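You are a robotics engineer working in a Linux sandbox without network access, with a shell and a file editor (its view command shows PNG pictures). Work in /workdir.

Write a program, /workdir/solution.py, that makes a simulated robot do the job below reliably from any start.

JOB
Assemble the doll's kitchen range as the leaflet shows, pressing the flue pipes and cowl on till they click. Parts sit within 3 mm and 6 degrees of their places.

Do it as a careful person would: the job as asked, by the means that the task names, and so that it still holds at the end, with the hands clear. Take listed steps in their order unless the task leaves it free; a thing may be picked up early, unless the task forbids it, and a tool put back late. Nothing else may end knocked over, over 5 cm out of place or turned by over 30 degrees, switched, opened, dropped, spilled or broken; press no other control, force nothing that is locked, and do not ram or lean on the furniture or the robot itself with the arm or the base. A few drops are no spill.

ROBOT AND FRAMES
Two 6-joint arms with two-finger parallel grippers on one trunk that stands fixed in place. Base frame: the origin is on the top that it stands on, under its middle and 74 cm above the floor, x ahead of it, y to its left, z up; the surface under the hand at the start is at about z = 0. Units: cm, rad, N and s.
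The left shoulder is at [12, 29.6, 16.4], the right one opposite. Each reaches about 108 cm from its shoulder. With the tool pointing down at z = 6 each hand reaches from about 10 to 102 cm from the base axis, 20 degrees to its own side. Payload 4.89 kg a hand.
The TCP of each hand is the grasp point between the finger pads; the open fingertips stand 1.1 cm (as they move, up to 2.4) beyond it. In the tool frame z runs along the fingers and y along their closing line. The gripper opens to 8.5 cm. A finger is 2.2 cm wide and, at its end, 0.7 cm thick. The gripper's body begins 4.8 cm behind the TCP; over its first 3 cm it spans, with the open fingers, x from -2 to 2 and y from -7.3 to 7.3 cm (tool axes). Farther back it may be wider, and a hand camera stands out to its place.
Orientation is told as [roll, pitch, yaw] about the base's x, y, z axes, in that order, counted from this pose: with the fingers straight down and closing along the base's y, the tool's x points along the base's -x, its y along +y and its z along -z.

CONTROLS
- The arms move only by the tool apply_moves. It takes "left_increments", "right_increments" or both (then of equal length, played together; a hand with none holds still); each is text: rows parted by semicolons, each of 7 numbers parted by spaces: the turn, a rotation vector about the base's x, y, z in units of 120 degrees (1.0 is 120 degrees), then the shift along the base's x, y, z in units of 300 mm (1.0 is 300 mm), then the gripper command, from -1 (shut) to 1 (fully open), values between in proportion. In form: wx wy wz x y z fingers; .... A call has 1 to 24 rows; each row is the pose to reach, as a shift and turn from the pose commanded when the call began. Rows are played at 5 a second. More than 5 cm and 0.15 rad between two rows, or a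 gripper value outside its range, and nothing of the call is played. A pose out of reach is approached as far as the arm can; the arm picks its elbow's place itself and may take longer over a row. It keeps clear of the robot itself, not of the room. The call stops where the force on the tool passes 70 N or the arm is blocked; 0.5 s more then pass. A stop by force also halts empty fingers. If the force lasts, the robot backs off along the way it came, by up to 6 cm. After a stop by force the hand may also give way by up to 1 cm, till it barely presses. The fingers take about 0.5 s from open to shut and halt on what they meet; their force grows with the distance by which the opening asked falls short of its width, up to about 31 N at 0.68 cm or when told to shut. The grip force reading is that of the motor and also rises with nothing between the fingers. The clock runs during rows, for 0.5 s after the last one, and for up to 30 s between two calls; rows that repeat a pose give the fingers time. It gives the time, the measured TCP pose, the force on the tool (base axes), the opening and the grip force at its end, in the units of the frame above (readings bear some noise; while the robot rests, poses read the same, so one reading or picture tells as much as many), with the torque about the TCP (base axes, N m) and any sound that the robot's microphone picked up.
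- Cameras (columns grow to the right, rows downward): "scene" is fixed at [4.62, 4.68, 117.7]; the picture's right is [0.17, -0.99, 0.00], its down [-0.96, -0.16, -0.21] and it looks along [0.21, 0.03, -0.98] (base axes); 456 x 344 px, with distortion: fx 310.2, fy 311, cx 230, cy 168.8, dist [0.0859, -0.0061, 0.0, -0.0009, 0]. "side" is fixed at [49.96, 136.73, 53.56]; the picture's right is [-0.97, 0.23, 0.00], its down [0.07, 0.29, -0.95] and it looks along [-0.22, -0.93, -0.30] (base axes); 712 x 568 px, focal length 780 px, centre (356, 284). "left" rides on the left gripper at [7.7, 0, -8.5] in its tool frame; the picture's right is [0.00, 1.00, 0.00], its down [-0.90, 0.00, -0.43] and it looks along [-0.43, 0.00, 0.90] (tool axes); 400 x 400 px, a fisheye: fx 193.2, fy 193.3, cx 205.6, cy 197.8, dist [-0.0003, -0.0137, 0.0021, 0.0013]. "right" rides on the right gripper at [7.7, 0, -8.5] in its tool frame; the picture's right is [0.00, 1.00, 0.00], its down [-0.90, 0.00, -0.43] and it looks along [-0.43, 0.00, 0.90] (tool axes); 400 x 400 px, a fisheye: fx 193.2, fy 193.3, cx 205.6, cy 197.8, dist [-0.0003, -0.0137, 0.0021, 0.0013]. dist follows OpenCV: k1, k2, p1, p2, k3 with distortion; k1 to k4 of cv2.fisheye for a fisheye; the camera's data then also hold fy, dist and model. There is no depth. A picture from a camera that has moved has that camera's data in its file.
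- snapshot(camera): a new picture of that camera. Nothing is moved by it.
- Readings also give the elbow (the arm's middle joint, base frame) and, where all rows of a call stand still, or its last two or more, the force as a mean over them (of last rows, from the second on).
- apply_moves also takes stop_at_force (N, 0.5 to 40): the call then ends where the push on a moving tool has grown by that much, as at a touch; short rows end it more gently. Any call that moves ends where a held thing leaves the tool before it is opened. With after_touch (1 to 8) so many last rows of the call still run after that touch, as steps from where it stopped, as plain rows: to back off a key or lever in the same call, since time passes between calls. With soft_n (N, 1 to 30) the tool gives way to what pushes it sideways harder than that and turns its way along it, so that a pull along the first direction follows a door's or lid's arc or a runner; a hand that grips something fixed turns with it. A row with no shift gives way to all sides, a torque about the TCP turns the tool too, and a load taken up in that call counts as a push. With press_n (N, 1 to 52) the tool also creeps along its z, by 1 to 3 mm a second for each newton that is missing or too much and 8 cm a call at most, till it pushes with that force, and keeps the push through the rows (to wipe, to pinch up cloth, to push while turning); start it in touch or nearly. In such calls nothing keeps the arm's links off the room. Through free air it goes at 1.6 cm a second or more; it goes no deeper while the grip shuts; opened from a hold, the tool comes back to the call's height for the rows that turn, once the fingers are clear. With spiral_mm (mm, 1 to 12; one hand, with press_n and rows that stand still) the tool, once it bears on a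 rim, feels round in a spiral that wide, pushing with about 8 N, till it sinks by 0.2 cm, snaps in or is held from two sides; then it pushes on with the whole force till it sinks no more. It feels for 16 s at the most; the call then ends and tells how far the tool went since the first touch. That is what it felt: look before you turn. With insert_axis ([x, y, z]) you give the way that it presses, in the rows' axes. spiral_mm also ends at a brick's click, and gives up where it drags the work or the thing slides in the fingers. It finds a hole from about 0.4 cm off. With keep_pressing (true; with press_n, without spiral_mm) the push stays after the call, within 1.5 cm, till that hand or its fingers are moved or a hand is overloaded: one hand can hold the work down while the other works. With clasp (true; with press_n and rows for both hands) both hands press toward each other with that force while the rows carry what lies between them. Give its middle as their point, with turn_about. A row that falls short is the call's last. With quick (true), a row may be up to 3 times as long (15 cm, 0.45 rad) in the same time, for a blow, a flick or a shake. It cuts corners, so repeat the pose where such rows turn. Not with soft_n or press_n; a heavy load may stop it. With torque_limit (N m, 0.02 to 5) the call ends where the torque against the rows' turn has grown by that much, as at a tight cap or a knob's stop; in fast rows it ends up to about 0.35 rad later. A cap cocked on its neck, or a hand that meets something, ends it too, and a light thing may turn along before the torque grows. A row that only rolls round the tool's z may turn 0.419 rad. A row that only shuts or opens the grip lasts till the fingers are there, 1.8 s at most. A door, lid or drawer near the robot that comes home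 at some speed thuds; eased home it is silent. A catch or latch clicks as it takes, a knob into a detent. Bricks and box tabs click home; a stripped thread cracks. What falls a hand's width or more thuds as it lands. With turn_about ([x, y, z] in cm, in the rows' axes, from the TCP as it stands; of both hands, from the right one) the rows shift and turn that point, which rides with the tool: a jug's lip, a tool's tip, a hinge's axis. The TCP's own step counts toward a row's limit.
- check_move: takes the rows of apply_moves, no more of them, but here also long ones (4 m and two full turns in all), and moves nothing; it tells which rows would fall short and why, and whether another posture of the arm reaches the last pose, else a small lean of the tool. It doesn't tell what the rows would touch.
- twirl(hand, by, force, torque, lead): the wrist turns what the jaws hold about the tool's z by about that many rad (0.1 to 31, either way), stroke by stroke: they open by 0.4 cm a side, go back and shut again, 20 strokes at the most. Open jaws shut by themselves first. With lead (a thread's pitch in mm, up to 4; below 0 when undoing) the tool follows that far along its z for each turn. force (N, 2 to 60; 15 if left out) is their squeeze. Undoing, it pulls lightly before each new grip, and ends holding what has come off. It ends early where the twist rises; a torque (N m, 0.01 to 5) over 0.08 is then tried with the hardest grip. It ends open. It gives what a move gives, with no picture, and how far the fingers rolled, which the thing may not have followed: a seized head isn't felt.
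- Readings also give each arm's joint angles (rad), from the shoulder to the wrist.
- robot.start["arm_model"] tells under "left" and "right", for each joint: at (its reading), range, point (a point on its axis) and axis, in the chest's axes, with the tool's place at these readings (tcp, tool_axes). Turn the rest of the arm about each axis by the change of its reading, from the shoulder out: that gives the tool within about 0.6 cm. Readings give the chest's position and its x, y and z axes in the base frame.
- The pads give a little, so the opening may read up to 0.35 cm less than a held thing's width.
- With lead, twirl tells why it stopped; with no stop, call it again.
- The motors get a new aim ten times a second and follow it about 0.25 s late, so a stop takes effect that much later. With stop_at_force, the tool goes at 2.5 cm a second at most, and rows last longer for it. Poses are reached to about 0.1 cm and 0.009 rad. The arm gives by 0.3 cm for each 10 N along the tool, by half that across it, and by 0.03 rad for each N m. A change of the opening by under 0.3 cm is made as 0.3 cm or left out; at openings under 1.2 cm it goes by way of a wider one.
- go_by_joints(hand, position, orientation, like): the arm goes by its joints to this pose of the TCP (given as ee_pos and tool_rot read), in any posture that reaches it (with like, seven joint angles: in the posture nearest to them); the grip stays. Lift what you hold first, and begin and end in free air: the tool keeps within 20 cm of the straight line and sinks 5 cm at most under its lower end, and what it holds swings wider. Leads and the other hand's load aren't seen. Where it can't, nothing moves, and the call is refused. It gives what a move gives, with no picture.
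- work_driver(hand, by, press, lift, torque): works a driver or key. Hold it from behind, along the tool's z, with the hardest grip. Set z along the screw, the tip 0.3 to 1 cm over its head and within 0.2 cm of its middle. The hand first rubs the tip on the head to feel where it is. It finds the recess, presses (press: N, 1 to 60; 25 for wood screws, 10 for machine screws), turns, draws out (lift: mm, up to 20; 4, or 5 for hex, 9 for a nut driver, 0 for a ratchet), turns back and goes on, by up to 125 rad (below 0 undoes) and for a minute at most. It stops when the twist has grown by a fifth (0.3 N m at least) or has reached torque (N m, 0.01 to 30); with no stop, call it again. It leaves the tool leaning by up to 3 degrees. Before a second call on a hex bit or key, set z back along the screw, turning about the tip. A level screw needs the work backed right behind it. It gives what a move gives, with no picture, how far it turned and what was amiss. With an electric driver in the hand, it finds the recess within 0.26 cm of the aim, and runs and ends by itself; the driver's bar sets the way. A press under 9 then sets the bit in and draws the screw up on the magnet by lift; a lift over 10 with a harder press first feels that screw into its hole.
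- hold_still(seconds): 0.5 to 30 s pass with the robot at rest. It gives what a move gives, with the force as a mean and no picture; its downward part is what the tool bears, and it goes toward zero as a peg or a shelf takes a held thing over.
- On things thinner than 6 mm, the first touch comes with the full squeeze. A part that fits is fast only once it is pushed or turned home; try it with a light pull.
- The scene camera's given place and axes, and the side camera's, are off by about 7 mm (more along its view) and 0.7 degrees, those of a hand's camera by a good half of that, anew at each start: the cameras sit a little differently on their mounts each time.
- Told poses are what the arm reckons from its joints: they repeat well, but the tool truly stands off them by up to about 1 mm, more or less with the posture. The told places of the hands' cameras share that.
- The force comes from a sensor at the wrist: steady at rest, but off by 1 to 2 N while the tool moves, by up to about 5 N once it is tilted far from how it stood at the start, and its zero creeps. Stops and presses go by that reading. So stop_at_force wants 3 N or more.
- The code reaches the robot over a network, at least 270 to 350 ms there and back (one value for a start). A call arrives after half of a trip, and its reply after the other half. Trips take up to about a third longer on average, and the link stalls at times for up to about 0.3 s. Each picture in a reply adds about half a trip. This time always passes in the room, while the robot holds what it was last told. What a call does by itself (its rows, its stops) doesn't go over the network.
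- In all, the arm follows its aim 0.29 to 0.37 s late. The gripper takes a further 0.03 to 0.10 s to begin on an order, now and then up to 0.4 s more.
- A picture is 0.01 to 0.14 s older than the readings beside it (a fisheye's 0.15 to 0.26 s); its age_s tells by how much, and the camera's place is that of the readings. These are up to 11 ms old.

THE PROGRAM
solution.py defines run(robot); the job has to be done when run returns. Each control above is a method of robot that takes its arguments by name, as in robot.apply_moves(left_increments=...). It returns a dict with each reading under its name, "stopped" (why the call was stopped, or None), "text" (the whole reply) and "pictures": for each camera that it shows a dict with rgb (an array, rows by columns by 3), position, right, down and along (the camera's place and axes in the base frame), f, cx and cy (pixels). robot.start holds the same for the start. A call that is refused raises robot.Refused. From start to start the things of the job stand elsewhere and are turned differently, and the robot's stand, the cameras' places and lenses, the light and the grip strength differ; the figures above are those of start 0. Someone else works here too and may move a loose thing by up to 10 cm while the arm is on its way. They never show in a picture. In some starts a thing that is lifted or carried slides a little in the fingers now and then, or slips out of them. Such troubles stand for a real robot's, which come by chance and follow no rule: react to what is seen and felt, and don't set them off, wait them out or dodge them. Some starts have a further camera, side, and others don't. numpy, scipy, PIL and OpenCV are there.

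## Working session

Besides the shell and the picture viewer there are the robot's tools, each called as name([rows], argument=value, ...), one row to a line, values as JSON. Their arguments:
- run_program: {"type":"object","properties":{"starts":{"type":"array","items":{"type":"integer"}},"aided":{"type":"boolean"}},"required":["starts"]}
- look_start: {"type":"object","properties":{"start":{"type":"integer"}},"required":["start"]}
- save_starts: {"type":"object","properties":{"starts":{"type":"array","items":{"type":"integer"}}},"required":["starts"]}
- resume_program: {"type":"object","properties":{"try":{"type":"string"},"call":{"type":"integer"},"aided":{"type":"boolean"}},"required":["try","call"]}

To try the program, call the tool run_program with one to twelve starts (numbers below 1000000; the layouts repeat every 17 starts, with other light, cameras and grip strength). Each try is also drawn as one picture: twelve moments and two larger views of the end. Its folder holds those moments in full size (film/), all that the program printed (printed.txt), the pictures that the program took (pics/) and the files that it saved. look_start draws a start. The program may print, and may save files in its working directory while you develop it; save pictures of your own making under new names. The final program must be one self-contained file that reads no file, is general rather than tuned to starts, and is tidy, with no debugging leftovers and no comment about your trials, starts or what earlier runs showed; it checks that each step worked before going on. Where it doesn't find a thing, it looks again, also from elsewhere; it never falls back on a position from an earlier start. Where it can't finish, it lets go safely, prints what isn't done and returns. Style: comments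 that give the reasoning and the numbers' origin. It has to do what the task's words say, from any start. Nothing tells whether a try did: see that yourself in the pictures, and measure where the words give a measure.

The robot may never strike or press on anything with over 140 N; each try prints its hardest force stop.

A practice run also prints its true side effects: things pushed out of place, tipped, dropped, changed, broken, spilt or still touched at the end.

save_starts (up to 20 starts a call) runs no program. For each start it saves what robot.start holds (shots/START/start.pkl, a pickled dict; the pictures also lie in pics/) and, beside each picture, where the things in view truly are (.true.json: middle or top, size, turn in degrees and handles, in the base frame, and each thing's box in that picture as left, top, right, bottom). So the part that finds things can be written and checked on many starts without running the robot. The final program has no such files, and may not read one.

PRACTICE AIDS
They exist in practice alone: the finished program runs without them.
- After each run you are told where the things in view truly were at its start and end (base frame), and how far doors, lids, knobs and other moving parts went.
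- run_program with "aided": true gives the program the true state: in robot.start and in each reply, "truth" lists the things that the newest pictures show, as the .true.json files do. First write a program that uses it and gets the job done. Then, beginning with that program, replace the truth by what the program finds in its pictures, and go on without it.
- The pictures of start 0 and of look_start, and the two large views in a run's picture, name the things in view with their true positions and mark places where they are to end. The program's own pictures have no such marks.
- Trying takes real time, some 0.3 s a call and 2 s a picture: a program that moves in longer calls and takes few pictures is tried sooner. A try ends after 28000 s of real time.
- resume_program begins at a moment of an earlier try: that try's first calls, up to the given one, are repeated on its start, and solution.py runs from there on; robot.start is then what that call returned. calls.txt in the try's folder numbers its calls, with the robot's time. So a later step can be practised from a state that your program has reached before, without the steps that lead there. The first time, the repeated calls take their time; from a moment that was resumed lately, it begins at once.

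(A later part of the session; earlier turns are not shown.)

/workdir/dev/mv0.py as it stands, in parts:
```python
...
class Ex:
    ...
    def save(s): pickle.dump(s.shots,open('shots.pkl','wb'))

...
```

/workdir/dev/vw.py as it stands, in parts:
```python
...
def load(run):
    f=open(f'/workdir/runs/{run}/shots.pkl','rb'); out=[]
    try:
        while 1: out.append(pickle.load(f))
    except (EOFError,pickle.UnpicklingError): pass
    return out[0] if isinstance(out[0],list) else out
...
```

```bash
cd /workdir && ls runs/023_start212 runs/023_start212/film | head -30; grep -rl "cloth tray" runs/*/*.txt shots/*/pics/*.json 2>/dev/null | head; tail -5 runs/023_start212/printed.txt | cut -c1-300; head -c 900 shots/8/pics/000_scene.true.json
```

```text
runs/023_start212:
calls.txt
film
film.png
log.txt
pics
printed.txt
shots.pkl
solution.py
trace.txt

runs/023_start212/film:
00_0s.png
01_74s.png
02_153s.png
03_319s.png
04_604s.png
05_933s.png
06_1154s.png
07_1577s.png
08_2157s.png
09_2798s.png
10_3102s.png
11_3617s.png
FAILED coal Stuck('the coal was not found')
FAILED oven door Trouble('the held thing left the tool')
{"time_s": 0.0, "things": [{"name": "fire grate", "centre": [16.2, 20.1, 1.3], "size": [4.2, 4.2, 1.3], "yaw": 128.0, "tilt": 13, "foot_top_z": [0.0, 2.6], "box": [264, 226, 288, 248]}, {"name": "glowing coal heap", "centre": [18.1, 25.9, 1.8], "size": [3.2, 3.2, 1.7], "yaw": 179.0, "tilt": 0, "foot_top_z": [0.9, 2.6], "box": [268, 250, 283, 265]}, {"name": "loaf tin", "centre": [27.2, 22.6, 2.0], "size": [4.1, 2.3, 2.1], "yaw": -55.0, "tilt": 0, "foot_top_z": [0.9, 3.0], "box": [224, 243, 244, 264]}, {"name": "ash pan", "centre": [28.5, 4.1, 1.8], "size": [3.4, 6.8, 1.8], "yaw": 115.0, "tilt": 0, "foot_top_z": [0.9, 2.7], "box": [201, 186, 226, 205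]}, {"name": "fire door panel", "centre": [32.6, 15.7, 1.3], "size": [4.3, 1.3, 3.8], "yaw": 121.0, "tilt": 90, "foot_top_z": [0.0, 2.6], "box": [193, 226, 216, 241]}, {"name": "oven door panel", "centre": [37.0, 12.0, 3.7], "size": [6.9, 1.3,
```

```bash
cd /workdir && ./py - <<'E'
import json,glob
for s in (8,0):
  for f in glob.glob('shots/%d/pics/*.true.json'%s):
    print(s,f[-22:],[t['name'] for t in json.load(open(f))['things']][12:])
from PIL import Image
import numpy as np
ims=[np.array(Image.open('runs/023_start212/film/'+n).convert('RGB')) for n in ('00_0s.png','09_2798s.png','10_3102s.png','11_3617s.png')]
print(ims[0].shape)
Image.fromarray(np.vstack([np.hstack(ims[:2]),np.hstack(ims[2:])])).save('/tmp/a.png')
E
```

```text
8 ics/000_side.true.json ['brass flue pipe', 'flue cowl', 'range leaflet', 'beige project board']
8 cs/000_scene.true.json ['brass flue pipe', 'flue cowl', 'range leaflet', 'beige project board']
8 cs/000_right.true.json ['brass flue pipe', 'flue cowl', 'range leaflet', 'beige project board']
8 ics/000_left.true.json ['brass flue pipe', 'flue cowl', 'range leaflet', 'beige project board']
0 ics/000_side.true.json ['brass flue pipe', 'flue cowl', 'range leaflet', 'beige project board']
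0 cs/000_scene.true.json ['brass flue pipe', 'flue cowl', 'range leaflet', 'beige project board']
0 cs/000_right.true.json ['brass flue pipe', 'flue cowl', 'range leaflet', 'beige project board']
0 ics/000_left.true.json ['brass flue pipe', 'flue cowl', 'range leaflet', 'beige project board']
(400, 640, 3)
```

View /tmp/a.png

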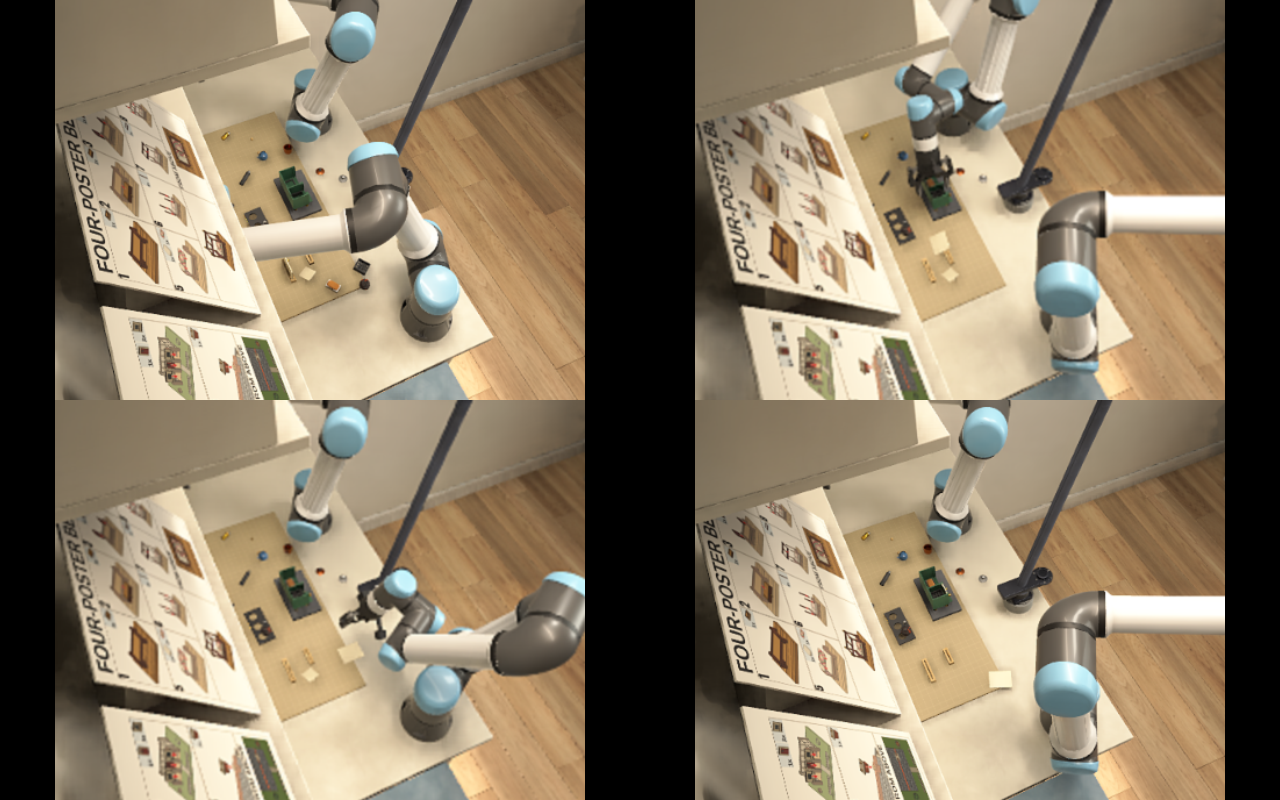

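```bash
cd /workdir && ./py - <<'E'
import json,glob
for s in range(17):
  o={}
  for f in glob.glob('shots/%d/pics/*.true.json'%s):
    for t in json.load(open(f))['things']:
      if 'leaflet' in t['name'] or 'board' in t['name'] or 'tray' in t['name']: o[t['name']]=(t['centre'],t['size'],t['yaw'],t['tilt'])
  print(s,o)
from PIL import Image
import numpy as np
R=sorted(glob.glob('runs/023_start2*'))
ims=[np.array(Image.open(r+'/film/00_0s.png').convert('RGB').crop((55,0,585,400)).resize((318,240))) for r in R]
print([r[-3:] for r in R])
Image.fromarray(np.vstack([np.hstack(ims[k:k+4]) for k in (0,4,8)])).save('/tmp/a.png')
E
```

```text
0 {'range leaflet': ([61.4, 2.4, 13.3], [42.0, 19.3, 26.5], -90.0, 0), 'beige project board': ([33.5, 7.0, 1.1], [78.0, 32.0, 2.1], -90.0, 0)}
1 {'range leaflet': ([61.5, 6.0, 13.3], [42.0, 19.3, 26.5], -90.0, 0), 'beige project board': ([33.5, 2.0, 1.1], [78.0, 32.0, 2.1], -90.0, 0)}
2 {'range leaflet': ([60.5, 9.8, 13.3], [42.0, 19.3, 26.5], -92.0, 0), 'beige project board': ([33.5, 7.0, 1.1], [78.0, 32.0, 2.1], -90.0, 0)}
3 {'range leaflet': ([61.0, 8.4, 13.3], [42.0, 19.3, 26.5], -92.0, 0)}
4 {'range leaflet': ([60.7, 6.9, 13.3], [42.0, 19.3, 26.5], -91.0, 0), 'beige project board': ([33.5, 7.0, 1.1], [78.0, 32.0, 2.1], -90.0, 0)}
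5 {'range leaflet': ([60.2, 1.8, 13.3], [42.0, 19.3, 26.5], -89.0, 0), 'beige project board': ([33.5, -3.0, 1.1], [78.0, 32.0, 2.1], -90.0, 0)}
6 {'range leaflet': ([60.4, 5.9, 13.3], [42.0, 19.3, 26.5], -90.0, 0), 'beige project board': ([33.5, 7.0, 1.1], [78.0, 32.0, 2.1], -90.0, 0)}
7 {'range leaflet': ([60.2, -3.0, 13.3], [42.0, 19.3, 26.5], -90.0, 0), 'beige project board': ([33.5, -3.0, 1.1], [78.0, 32.0, 2.1], -90.0, 0)}
8 {'range leaflet': ([60.4, -16.8, 13.3], [42.0, 19.3, 26.5], -92.0, 0), 'beige project board': ([33.5, -13.0, 1.1], [78.0, 32.0, 2.1], -90.0, 0)}
9 {'range leaflet': ([60.4, -4.3, 13.3], [42.0, 19.3, 26.5], -91.0, 0)}
10 {'range leaflet': ([60.9, 4.9, 13.3], [42.0, 19.3, 26.5], -90.0, 0), 'beige project board': ([33.5, 7.0, 1.1], [78.0, 32.0, 2.1], -90.0, 0)}
11 {'range leaflet': ([61.1, -3.2, 13.3], [42.0, 19.3, 26.5], -92.0, 0), 'beige project board': ([33.5, 7.0, 1.1], [78.0, 32.0, 2.1], -90.0, 0)}
12 {'range leaflet': ([61.4, -4.3, 13.3], [42.0, 19.3, 26.5], -90.0, 0), 'beige project board': ([33.5, -3.0, 1.1], [78.0, 32.0, 2.1], -90.0, 0)}
13 {'range leaflet': ([60.6, 0.9, 13.3], [42.0, 19.3, 26.5], -88.0, 0), 'beige project board': ([33.5, 2.0, 1.1], [78.0, 32.0, 2.1], -90.0, 0)}
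14 {'range leaflet': ([59.8, 7.0, 13.3], [42.0, 19.3, 26.5], -90.0, 0), 'beige project board': ([33.5, 7.0, 1.1], [78.0, 32.0, 2.1], -90.0, 0)}
15 {'range leaflet': ([59.9, 2.4, 13.3], [42.0, 19.3, 26.5], -90.0, 0), 'beige project board': ([33.5, -3.0, 1.1], [78.0, 32.0, 2.1], -90.0, 0)}
16 {'range leaflet': ([60.7, 4.9, 13.3], [42.0, 19.3, 26.5], -88.0, 0), 'beige project board': ([33.5, 7.0, 1.1], [78.0, 32.0, 2.1], -90.0, 0)}
['200', '201', '202', '203', '204', '205', '206', '207', '208', '209', '210', '212']
```

View /tmp/a.png

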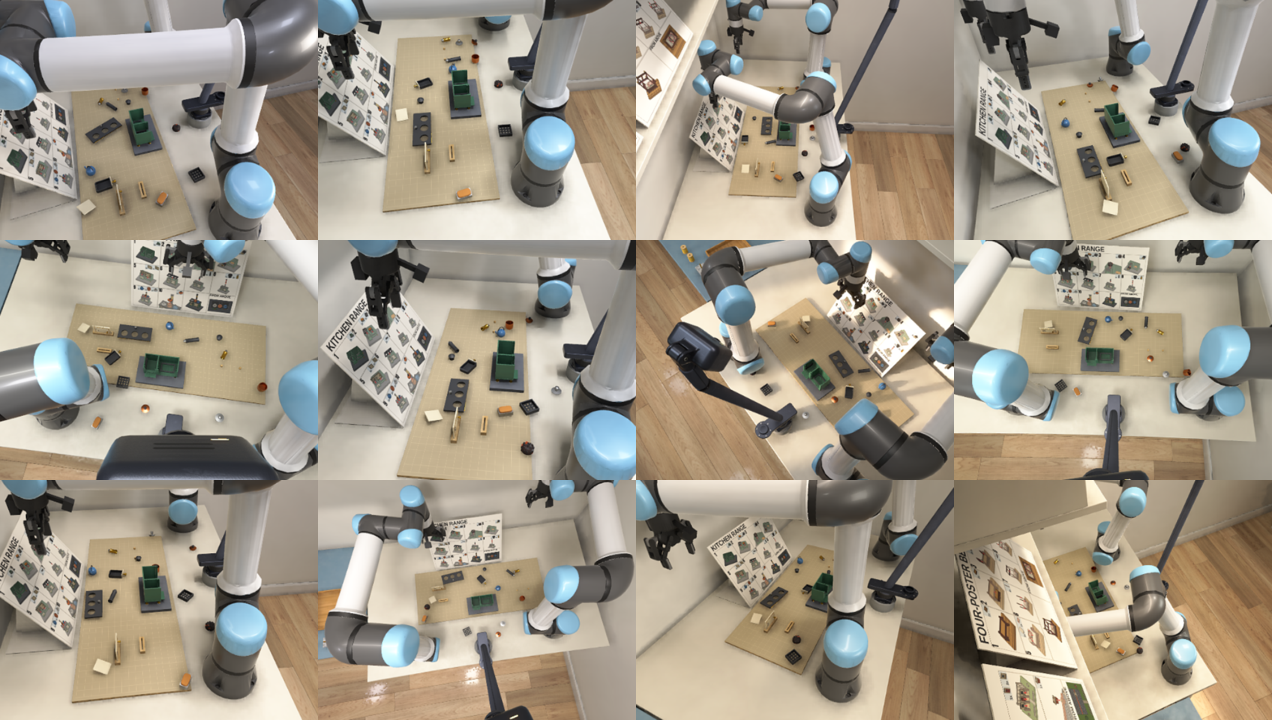

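```bash
cd /workdir && wc -l src/*.py && cat dev/build.sh && cat dev/sub.py && cat dev/log.py
```

```text
    92 src/10_maths.py
   172 src/20_shapes.py
   214 src/30_models.py
   262 src/40_robot.py
   192 src/50_space.py
   150 src/55_world.py
   164 src/60_sight.py
   357 src/65_find.py
   108 src/67_fallen.py
   232 src/70_plan.py
   620 src/80_job.py
  2563 total
#!/bin/sh
# usage: build.sh [extra files]: concatenates src/*.py (+ extras) into solution.py
cd /workdir; cat src/*.py "$@" > solution.py; python3 -m py_compile solution.py
_A=('grate','loaf tin','coal','ash pan','oven door','fire door'); _B=('hob','long pipe','brass pipe','cowl','pot','cover','kettle','lid')
SUBSETS={n:_A if n%2==0 else _B for n in range(200,300)}
DROPS={n:(1,.15) for n in range(200,300)}

# ---- development only
import pickle,time,re,traceback
_S=dict(job=None,shots=[],truth={},t=0)
def _f(v):
    if isinstance(v,(bool,np.bool_,str)) or v is None: return str(v)
    if isinstance(v,np.ndarray) and v.shape==(6,): return '[%.2f %.2f %.2f|%.1f %.1f %.1f]'%(*v[:3],*np.degrees(v[3:]))
    if isinstance(v,(tuple,list,np.ndarray)): return '('+' '.join(_f(x) for x in v)+')'
    return '%.2f'%v if isinstance(v,(float,np.floating)) else str(v)
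def note(*a): print('%4d p%d c%d'%(_S['t'],len(_S['shots'])-1,_S.get('calls',0)),' '.join(_f(v) for v in a),flush=True,file=_L)
_L=open('log.txt','w'); _T=open('trace.txt','w')
def trace(m): print(_S['t'],_f(m),file=_T,flush=True)
class _Robot:
    def __init__(s,r): s.r=r; s.start=r.start; s.Refused=r.Refused
    def apply_moves(s,**k):
        r=s.r.apply_moves(**k); _S['t']=r['time']; _S['calls']=_S.get('calls',0)+1
        l=[l for l in r['text'].split('\n') if re.search('sound|click|heard|thud',l)]
        if l: note('SOUND',l)
        if 'out of reach' in r['text']: note('SHORT',[l for l in r['text'].split('\n') if 'out of reach' in l])
        if r['stopped'] and 'force on the tool changed' not in r['stopped']: note('STOP',r['stopped'])
        return r
    def check_move(s,**k):
        r=s.r.check_move(**k); _S['calls']=_S.get('calls',0)+1
        if 'fall short' in r['text']: note('CANNOT',r['text'][:200].replace('\n',' '))
        return r
    def snapshot(s,camera):
        r=s.r.snapshot(camera=camera); _S['last']=r; _S['calls']=_S.get('calls',0)+1
        for t in r.get('truth') or []: _S['truth'][t['name']]=t
        return r
_P=open('shots.pkl','wb')
_init=Picture.__init__
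def _picture(self,arm):
    _init(self,arm); j=_S['job']; w=j.world; d=dict(_S['last']['pictures'][arm.name]); d['png']=cv2.imencode('.png',d.pop('rgb'))[1]
    d.update(tag=traceback.extract_stack()[-2].name+'<'+'<'.join(f.name for f in traceback.extract_stack()[-3:-6:-1]),hand=arm.name,tool=arm.tool,width=arm.width,truth=dict(_S['truth']),mount=arm.mount,range=w.range,board=w.board,other=(arm.other.tool,arm.other.width,arm.other.load and (arm.other.load[0].name,arm.other.load[1])),
             loose={p.name:a for p,a in w.loose.items()},fitted={p.name:a for p,a in w.fitted.items()},load=arm.load and (arm.load[0].name,arm.load[1]))
    _S['shots'].append(d); pickle.dump(d,_P); _P.flush()
    N={'grate':'fire grate','coal':'glowing coal heap','fire door':'fire door panel','oven door':'oven door panel','hob':'hob plate','cover':'hotplate cover','pot':'stew pot','lid':'stew pot lid','kettle':'tiny kettle','long pipe':'long flue pipe','brass pipe':'brass flue pipe','cowl':'flue cowl'}
    now={t['name']:t for t in _S['last'].get('truth') or []}
    if arm.load and N.get(arm.load[0].name,arm.load[0].name) in now:
        p=arm.load[0]; t=now[N.get(p.name,p.name)]; at=arm.tool@arm.load[1]
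        note('   TRUTH held',np.array(t['centre'])-apply(at,p.shape.centre),'tool',(np.array(t['centre'])-apply(at,p.shape.centre))@arm.tool[:3,:3],'tilt',t['tilt'],int(round(angle(at[:3,2],Z))))
    if 'check' in d['tag'] and w.fitted and 'check' in _S['shots'][-2]['tag']:
        p=list(w.fitted)[-1]; t=now.get(N.get(p.name,p.name))
        if t: note('   TRUTH seat',np.array(t['centre'])-apply(w.range,np.add(p.seat,p.shape.centre)),'yaw',t['yaw'],'tilt',t['tilt'])
Picture.__init__=_picture
_jinit=Job.__init__
def _job(self,robot): _jinit(self,robot); _S['job']=self
Job.__init__=_job
_run=run
# forced drops for practice: DROPS={start: (first, later)} chances
_S.update(drop=None,count={},rng=None,chance=None)
_way=Scout.way_to
def _way_to(self,arm,target):
    rows=_way(self,arm,target); caller=[f.name for f in traceback.extract_stack()[-4:-1]]
    if rows and arm.load and _S['chance'] and 'clear_hand' not in caller:
        n=_S['count'].get(arm.load[0].name,0); _S['count'][arm.load[0].name]=n+1
        if _S['rng'].uniform()<_S['chance'][n>0]: _S['drop']=(arm,int(len(rows)*_S['rng'].uniform(.02,1)**.7))
    return rows
Scout.way_to=_way_to
_moves=_Robot.apply_moves
def _dropping(s,**k):
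    if not _S['drop']: return _moves(s,**k)
    arm,n=_S['drop']; key=arm.name+'_increments'; rows=[r.split() for r in k[key].split(';')]
    if n>=len(rows): _S['drop']=(arm,n-len(rows)); return _moves(s,**k)
    _S['drop']=None; rows=(rows+rows[-1:]*2)[:min(24,n+3)]
    for r in rows[-3:]: r[6]='%.3f'%min(1,2*(arm.width+1.3)/WIDE-1)
    r=s.r.apply_moves(**{key:'; '.join(' '.join(x) for x in rows)})
    r=dict(s.r.apply_moves(**{key:'0 0 0 0 0 0 -1; 0 0 0 0 0 0 -1'})); note('FORCED DROP',arm.load[0].name,np.array(r[arm.name+'_ee_pos'])); r['stopped']='the held thing left the tool'; return r
_Robot.apply_moves=_dropping
def _quick(robot,names):
    job=Job(robot); job.get_bearings(); note('found',[p.name for p in job.parts if p not in job.world.loose])
    for p in job.parts:
        if names and p.name not in names or p.host and p.host not in [q.name for q in job.world.fitted]: continue
        t=_S['t']
        try: job.fit_part(p); note('DONE',p.name,_S['t']-t)
        except Exception as e:
            note('FAILED',p.name,repr(e) if isinstance(e,Trouble) else traceback.format_exc()); print('FAILED',p.name,repr(e)[:100])
            if job.arms[0].load: break
    job.withdraw()
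def run(robot):
    import os
    n=int(os.getcwd().split('start')[1].split('_')[0]) if 'start' in os.getcwd() else -1
    _S['chance']=DROPS.get(n); _S['rng']=np.random.default_rng(n)
    try: _quick(_Robot(robot),SUBSETS[n]) if n in SUBSETS else _run(_Robot(robot))
    except Exception: print(traceback.format_exc()[-600:]); note(traceback.format_exc())
    finally: note('end; cpu',time.process_time())
```

```bash
cd /workdir && cat src/80_job.py | sed -n 1,330p
```

```text
# --------------------------------------------------------------------------
# Getting about and looking.
# --------------------------------------------------------------------------

# Views from 25 cm show about 20 cm of the table clearly; these cover it between the arms' feet and the leaflet.
CELLS = {"left": ((42, 40), (42, 20), (26, 20), (26, 40), (16, 54), (6, 24), (10, 2)),
         "right": ((42, 0), (42, -20), (42, -40), (26, -40), (26, -20), (6, -22), (26, 0))}
# Until they are found, the range, the leaflet and a door in a holder may be anywhere in these.
UNKNOWN = [(Shape([Box((14, 42), (-60, 75), (0, 10), "paper"),
                   Box((0, 20), (-60, 75), (0, 34), "paper", pose([49, 0, 0], about(Y, 36)))], step=20), np.eye(4))]
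STANDING_DOOR = Shape([Box((11.1, 13.5), (21, 29), (0, 5.8), "cream")], step=1)
LIKELY = 0.33  # the merit of a part that is seen from near by; other things stay under it


class Scout:
    def __init__(self, robot):
        self.world, self.parts = World(), kit()
        self.arms = [Arm(robot, "left"), Arm(robot, "right")]  # the one that is out comes first
        self.arms[0].other, self.arms[1].other = self.arms[::-1]

    def obstacles(self):
        if self.world.range is None:
            return self.world.things() + UNKNOWN
        return self.world.things() + [(STANDING_DOOR, self.world.board)] * ("oven door" not in self.world.met)

    def rise(self, arm):
        """Out into the open. Where no way seems free, a place is misjudged, and up is the safest."""
        for end in itertools.chain(exits(arm, arm.aim, self.obstacles()), [shifted(arm.aim, HOVER * Z)]):
            if end is arm.aim:
                return
            if arm.can_play([end]):
                arm.line(end, 0.8)
                return
        raise Trouble(f"the {arm.name} arm can't get clear")

    def way_to(self, arm, target):
        """Rises, and gives the rows from there to a pose, or None."""
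        self.rise(arm)
        return next(filter(arm.can_play, ways_to(arm, target, self.obstacles())), None)

    def travel(self, arm, target):
        rows = self.way_to(arm, target)
        if rows is None:
            raise Trouble(f"no free way was found for the {arm.name} arm")
        arm.play(rows)

    def park(self, arm):
        if gap(arm.aim, arm.parked)[0] > 1:
            self.travel(arm, arm.parked)

    def use(self, arm):
        """One arm works at a time, and the other waits out of its way."""
        self.park(arm.other)
        self.arms = [arm, arm.other]

    def spread_jaws(self, arm, opening):
        """Opens or shuts the empty jaws, higher up if they would meet something here."""
        if abs(opening - arm.opening) < 0.1:
            return
        self.rise(arm)
        for up in range(0, 9, 2):
            at = shifted(arm.aim, up * Z)
            if all(is_clear(self.obstacles(), hand_shape(round(w, 1)), at, 0.6) for w in np.linspace(arm.width, opening, 5)):
                break
        if up:
            arm.line(at)
        arm.set_jaws(opening)
        if arm.width > opening + 0.2:
            raise Trouble("the fingers have shut on something")

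    def look(self, arms, point, distance, toward=Z):
        """A picture of a point by the first arm that can take one, as a list."""
        for arm in arms:
            for tool in itertools.islice(viewpoints(arm, np.array(point, float), distance, unit(toward), self.obstacles()), 3):
                self.use(arm)
                self.spread_jaws(arm, WIDE)  # so they hide the least
                rows = self.way_to(arm, tool)
                if rows:
                    arm.play(rows)
                    return [Picture(arm)]
        return []

    def scan(self, arm):
        return [picture for x, y in CELLS[arm.name] for picture in self.look([arm], (x, y, 1), 25)]

    def calibrate(self, arm):
        """The cameras sit up to 1 cm off their told places. Five views of the range show by how much."""
        world = self.world
        pictures = [picture for toward in ((0, 0, 1), (-0.7, 0.2, 1), (0, 0.8, 1), (0.7, -0.2, 1), (0, -0.8, 1))
                    for picture in self.look([arm], apply(world.range, 7 * Z), 16, toward)]
        at, found = fit(RANGE, world.range, leeway((1, 1, 0.05), (0.1, 0.1, 2)), pictures, [], (12, 10, 8, 6, 5, 4, 3, 2, 2), arm)
        note("calibrated", arm.name, found, len(pictures), at[:3, 3])
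        if found < 0.45:
            raise Trouble("the range's edges were not made out")
        world.place_range(at)
        world.board = world.range

    def get_bearings(self):
        world = self.world = World()
        left, right = sorted(self.arms, key=lambda arm: arm.name)
        pictures = self.scan(left)
        at = find_range(pictures)
        if at is None:
            pictures += self.scan(right)
            at = find_range(pictures)
        if at is None:
            raise Trouble("the range was not found")
        world.board = world.range = at
        self.calibrate(left)
        self.calibrate(right)
        identify(self.parts, pictures + self.scan(right), world)

    def see_range(self, pictures, guess, others, roughly=False):
        """The range's pose in these pictures, and the share of its outline that is found."""
        things = [(part.shape, guess @ at) for part, at in self.world.fitted.items()] + others
        if roughly:
            return fit(RANGE, guess, leeway((1, 1, 0.05), (0.1, 0.1, 3)), pictures, things, (14, 10, 8, 6, 4, 3, 2, 2))
        return fit(RANGE, guess, leeway((0.12, 0.12, 0.05), (0.1, 0.1, 0.4)), pictures, things)

    def refit_range(self, pictures, others):
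        """The range's pose anew: it may have been moved, and the arm's error changes with its posture."""
        world, before = self.world, self.world.range
        at, found = self.see_range(pictures, before, others)
        for guess in (before, find_range(pictures)) if pictures and found < 0.55 else ():
            if guess is not None:
                wide = self.see_range(pictures, guess, others, roughly=True)
                at, found = wide if wide[1] > found + 0.1 else (at, found)
        note("range", found, twist(world.range, at, RANGE.centre))
        if found < 0.35:
            return before
        world.place_range(at)
        if gap(at, before)[0] > 1.5:
            raise Trouble("the range has been moved")
        return at

    def make_out(self, part, pictures):
        """The merit and pose of a part, if it is about where it is thought to be."""
        world, guess, things = self.world, self.world.loose[part], self.world.things(part.shape)
        if world.holder_of(part, guess):
            return in_holder(part, guess, pictures, world, -0.2)
        if world.is_propped(part, guess) or apply(guess, part.shape.skin)[:, 2].min() > 3:  # it is at or on the range
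            at, found = fit(part.plain.shape, guess, leeway((0.2, 0.15, 0.04), (3, 1, 4)), pictures, things, (5, 4, 3, 2, 2))
            if found > 0.48 and Evidence(part, pictures, world).support(at) > SUPPORTED:
                return found, at
        score, at = recognise(part, apply(guess, part.shape.centre), pictures, world)
        if score < LIKELY and not is_clear([(RANGE, world.range)], part.shape, guess, 0.7):
            at, found = fit(part.plain.shape, guess, leeway(0.15, 3), pictures, things)
            score = (found - EDGES_ALONE) * (Evidence(part, pictures, world).support(at) > SUPPORTED)
        return score, at

    def make_out_fallen(self, part, pictures):
        """The same for a part that may lie anyhow. A usual pose stands unless another is clearly better."""
        world, evidence = self.world, Evidence(part, pictures, self.world)
        point, (score, at) = apply(world.loose[part], part.shape.centre), self.make_out(part, pictures)
        usual = evidence.merit(*fit(evidence.shape, at, leeway(0.02, 0.5), pictures, evidence.things, (2, 2))) if score > LIKELY else 0
        near_range = distances([(RANGE, world.range)], point[None], 5)[0] < 4
        better, found, other = evidence.hunt(point, HOB_TOP + 4 if near_range else 4)
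        note("hunt", part.name, score, usual, better, found, apply(other, part.shape.centre), other[:3, 2])
        if better > max(0.25, usual + 0.08) and (score < LIKELY or np.any(np.greater(difference(part.plain, at, other), (0.3, 10)))):
            return max(found, LIKELY), other
        return score, at

    def inspect(self, part, wary):
        """Looks at a part from near by until two results agree. Tells whether it is there."""
        world, pictures = self.world, []
        for bearing in (20, 140, 260, 80):
            before = world.loose[part]
            toward = about(Z, bearing) @ about(Y, 25) @ Z
            if world.is_propped(part, before):
                toward = world.way_out(part, before) + 0.6 * toward - 0.4 * Z
            pictures += self.look(self.arms, apply(before, part.shape.centre), 17, toward)
            if wary and bearing == 20:
                continue
            if not pictures:
                return False
            score, at = (self.make_out_fallen if wary else self.make_out)(part, pictures)
            note("inspect", part.name, score, at is not None and difference(part, at, before))
            if score < LIKELY and (not wary or bearing != 140):
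                return False
            if score >= LIKELY:
                world.loose[part] = at = oriented(part, at, pictures, world.things(part.shape))
                if wary:
                    (world.awry.discard if world.is_at_rest(part, at) else world.awry.add)(part)
                distance, degrees = difference(part, at, before)
                if distance < 0.5 and degrees < (4 if part.wires else 10) and len(pictures) > 2 * bool(part.wires):
                    break
        return True

    def review_beside(self, part):
        world = self.world
        for other, at in list(world.loose.items()):
            if other is not part and not is_clear([(other.shape, at)], part.shape, world.loose[part], 2) and not self.inspect(other, False):
                del world.loose[other]

    def find(self, part, wary):
        """Makes sure where a part lies: where it was, else about there, else anywhere on the table.
        Where it isn't known by its shape, the patches of its paint, the range and the hob are looked at."""
        world = self.world
        if part in world.loose:
            if self.inspect(part, wary):
                return
            point = apply(world.loose.pop(part), part.shape.centre)
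            identify([part], self.look(self.arms, point, 24) + self.look(self.arms, point, 24, (0.5, 0.3, 1)), world)
            note("search near", part.name, part in world.loose)
            if part in world.loose and self.inspect(part, True):
                return
        world.loose.pop(part, None)
        pictures = [picture for arm in list(self.arms) for picture in self.scan(arm)]
        world.loose = {p: at for p, at in world.loose.items() if world.holder_of(p, at)}
        identify([p for p in self.parts if p not in world.fitted and p not in world.loose], pictures, world)
        note("search all", [p.name for p in self.parts if p not in world.fitted and p not in world.loose])
        if part in world.loose and self.inspect(part, True):
            return
        leads = spots(part.shape, *paint_map(pictures, world))
        others = [(other.shape, at) for other, at in world.loose.items() if other is not part]
        inside = apply(world.range, [(0, y, LEDGE + 2) for y in (FIRE_Y, OVEN_Y)])
        on_hob = [apply(at, (0, y, 2)) for other, at in world.loose.items() if other.name == "hob" and other is not part for y in (-3.5, 3.5)]
        for point in [*leads[distances(others, leads, 2) > 1.2][:4], *inside, *on_hob]:
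            world.loose[part] = pose(point - part.shape.centre)
            note("lead", point)
            if self.inspect(part, True):
                return
        del world.loose[part]
        raise Stuck(f"the {part.name} was not found")


# --------------------------------------------------------------------------
# The job.
# --------------------------------------------------------------------------

class Job(Scout):
    def __init__(self, robot):
        super().__init__(robot)
        self.short = set()  # the parts that were let go before they were home
        self.done = []

    # ---- Measuring what is held, and where it goes

    def host_of(self, part):
        return next((p for p in self.world.fitted if p.name == part.host), None)

    def seat_of(self, part):
        """A part's place in the range, centred on its host as that really sits."""
        host = self.host_of(part)
        return np.array(part.seat) if host is None else apply(self.world.fitted[host], np.subtract(part.seat, host.seat))

    def locate(self, host, picture, part):
        """The range's frame as the thing that takes a held part gives it: a fitted part or the
        range itself. Seen in one picture with the held part, the arm's own error drops out."""
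        world, arm = self.world, picture.arm
        load = [(part.plain.shape, arm.tool @ arm.load[1])]
        frame = self.refit_range([picture], load)
        if host is None:
            return frame
        shape, seated = host.plain.shape, world.fitted[host]
        guess = frame @ (pose(seated[:3, 3]) if host.plain.order == ROUND else seated)
        at, found = fit(shape, guess, leeway((0.08, 0.08, 0.02), (0.1, 0.1, 0.4)), [picture], world.things(host.shape) + load)
        note("host", found, twist(guess, at, shape.centre))
        return (at if found > 0.4 else guess) @ inverse(pose(host.seat))

    def measure_load(self, move):
        """Takes a picture of the held part, and measures how it sits between the pads."""
        arm, part = move.arm, move.grasp.part
        move.check_grip()
        picture = Picture(arm)
        at, found = move.fit_held(picture, self.world.fixed())
        note("load", found, twist(arm.tool @ move.held, at, part.shape.centre))
        arm.load = part, inverse(arm.tool) @ at
        return picture

    # ---- Handling parts

    def take(self, move):
        arm, grasp, world = move.arm, move.grasp, self.world
        part, pinch, start = grasp.part, grasp.pinch, move.start
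        back = way_back(start @ grasp.tool, world.way_out(part, start))
        hover = shifted(start @ grasp.tool, HOVER * back)
        self.use(arm)
        self.spread_jaws(arm, WIDE if is_clear(self.obstacles(), hand_shape(8.5), hover, 1.0) else pinch.width + pinch.room)
        self.travel(arm, hover)
        picture, shape, things = Picture(arm), part.figure(start), world.things(part.shape)
        at, found = fit(shape, start, leeway((0.15, 0.15, 0.04), (0.7, 0.7, 3)), [picture], things)
        score = merit(part, at, found, [picture], world)
        note("hover", found, score, twist(start, at, shape.centre))
        if found < 0.3 or score < 0.2 and found < 0.5 and Evidence(part, [picture], world).support(at) < 0.6:
            if picture.shows(apply(start, shape.centre), things):
                raise Trouble(f"the {part.name} is no longer there")
            at = start
        world.loose[part], tool = at, at @ grasp.tool
        arm.opening = pinch.width + pinch.room
        arm.line(shifted(tool, 3.4 * back))
        arm.home_in(shifted(tool, 2.8 * back), -0.6 * back)
        touched = arm.feel(-back, 2.8, 5)
        note("down", touched, twist(tool, arm.tool, np.zeros(3)), arm.force)
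        if (arm.tool[:3, 3] - tool[:3, 3]) @ back > 0.25:
            raise Trouble(f"the fingers met something on their way to the {part.name}")
        if touched:
            arm.line(shifted(arm.aim, 0.08 * back))
        arm.set_jaws(0)
        note("shut", arm.width, pinch.width, arm.force)
        if not -0.4 < arm.width - pinch.width < 0.35 or arm.width < 0.12:
            raise Trouble(f"the {part.name} was not gripped")
        # Shutting has centred the part and turned its faces to the pads.
        slip = twist(np.eye(4), inverse(arm.tool) @ tool, np.zeros(3)) * (1, 0, 1, 0, 1, 0)
        move.held = twisted(np.eye(4), slip, np.zeros(3)) @ inverse(grasp.tool)
        move.start = world.loose.pop(part)
        arm.load = part, move.held
        if world.is_propped(part, at):
            arm.line(shifted(arm.aim, 1.2 * world.way_out(part, at)), 0.4)
        self.rise(arm)
        move.check_grip()

    def let_go(self, move, out=Z):
        arm = move.arm
        arm.set_jaws(move.grasp.opening)
        arm.load = None
        end = shifted(arm.aim, HOVER * way_back(arm.aim, out))
        if arm.can_play([end]):
            arm.play(straight(arm.aim, between(arm.aim, end, 0.4), 0.3) + straight(between(arm.aim, end, 0.4), end, 1.0) + [end])

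    def set_down(self, move, back=False):
        """Lowers the held part onto the end of its move, or back onto its start, and leaves it there."""
        arm, part, world = move.arm, move.grasp.part, self.world
        place = move.start if back else world.range @ move.end
        out, lead = world.way_out(part, place), HOVER - 0.6 if back else 1.5
        self.travel(arm, shifted(place @ inverse(arm.load[1]), HOVER * out))
        if not back:
            picture = self.measure_load(move)
            if out[2] < 1:  # a propped door is let go just short of the wall, and tips against it
                frame = self.locate(None, picture, part)
```

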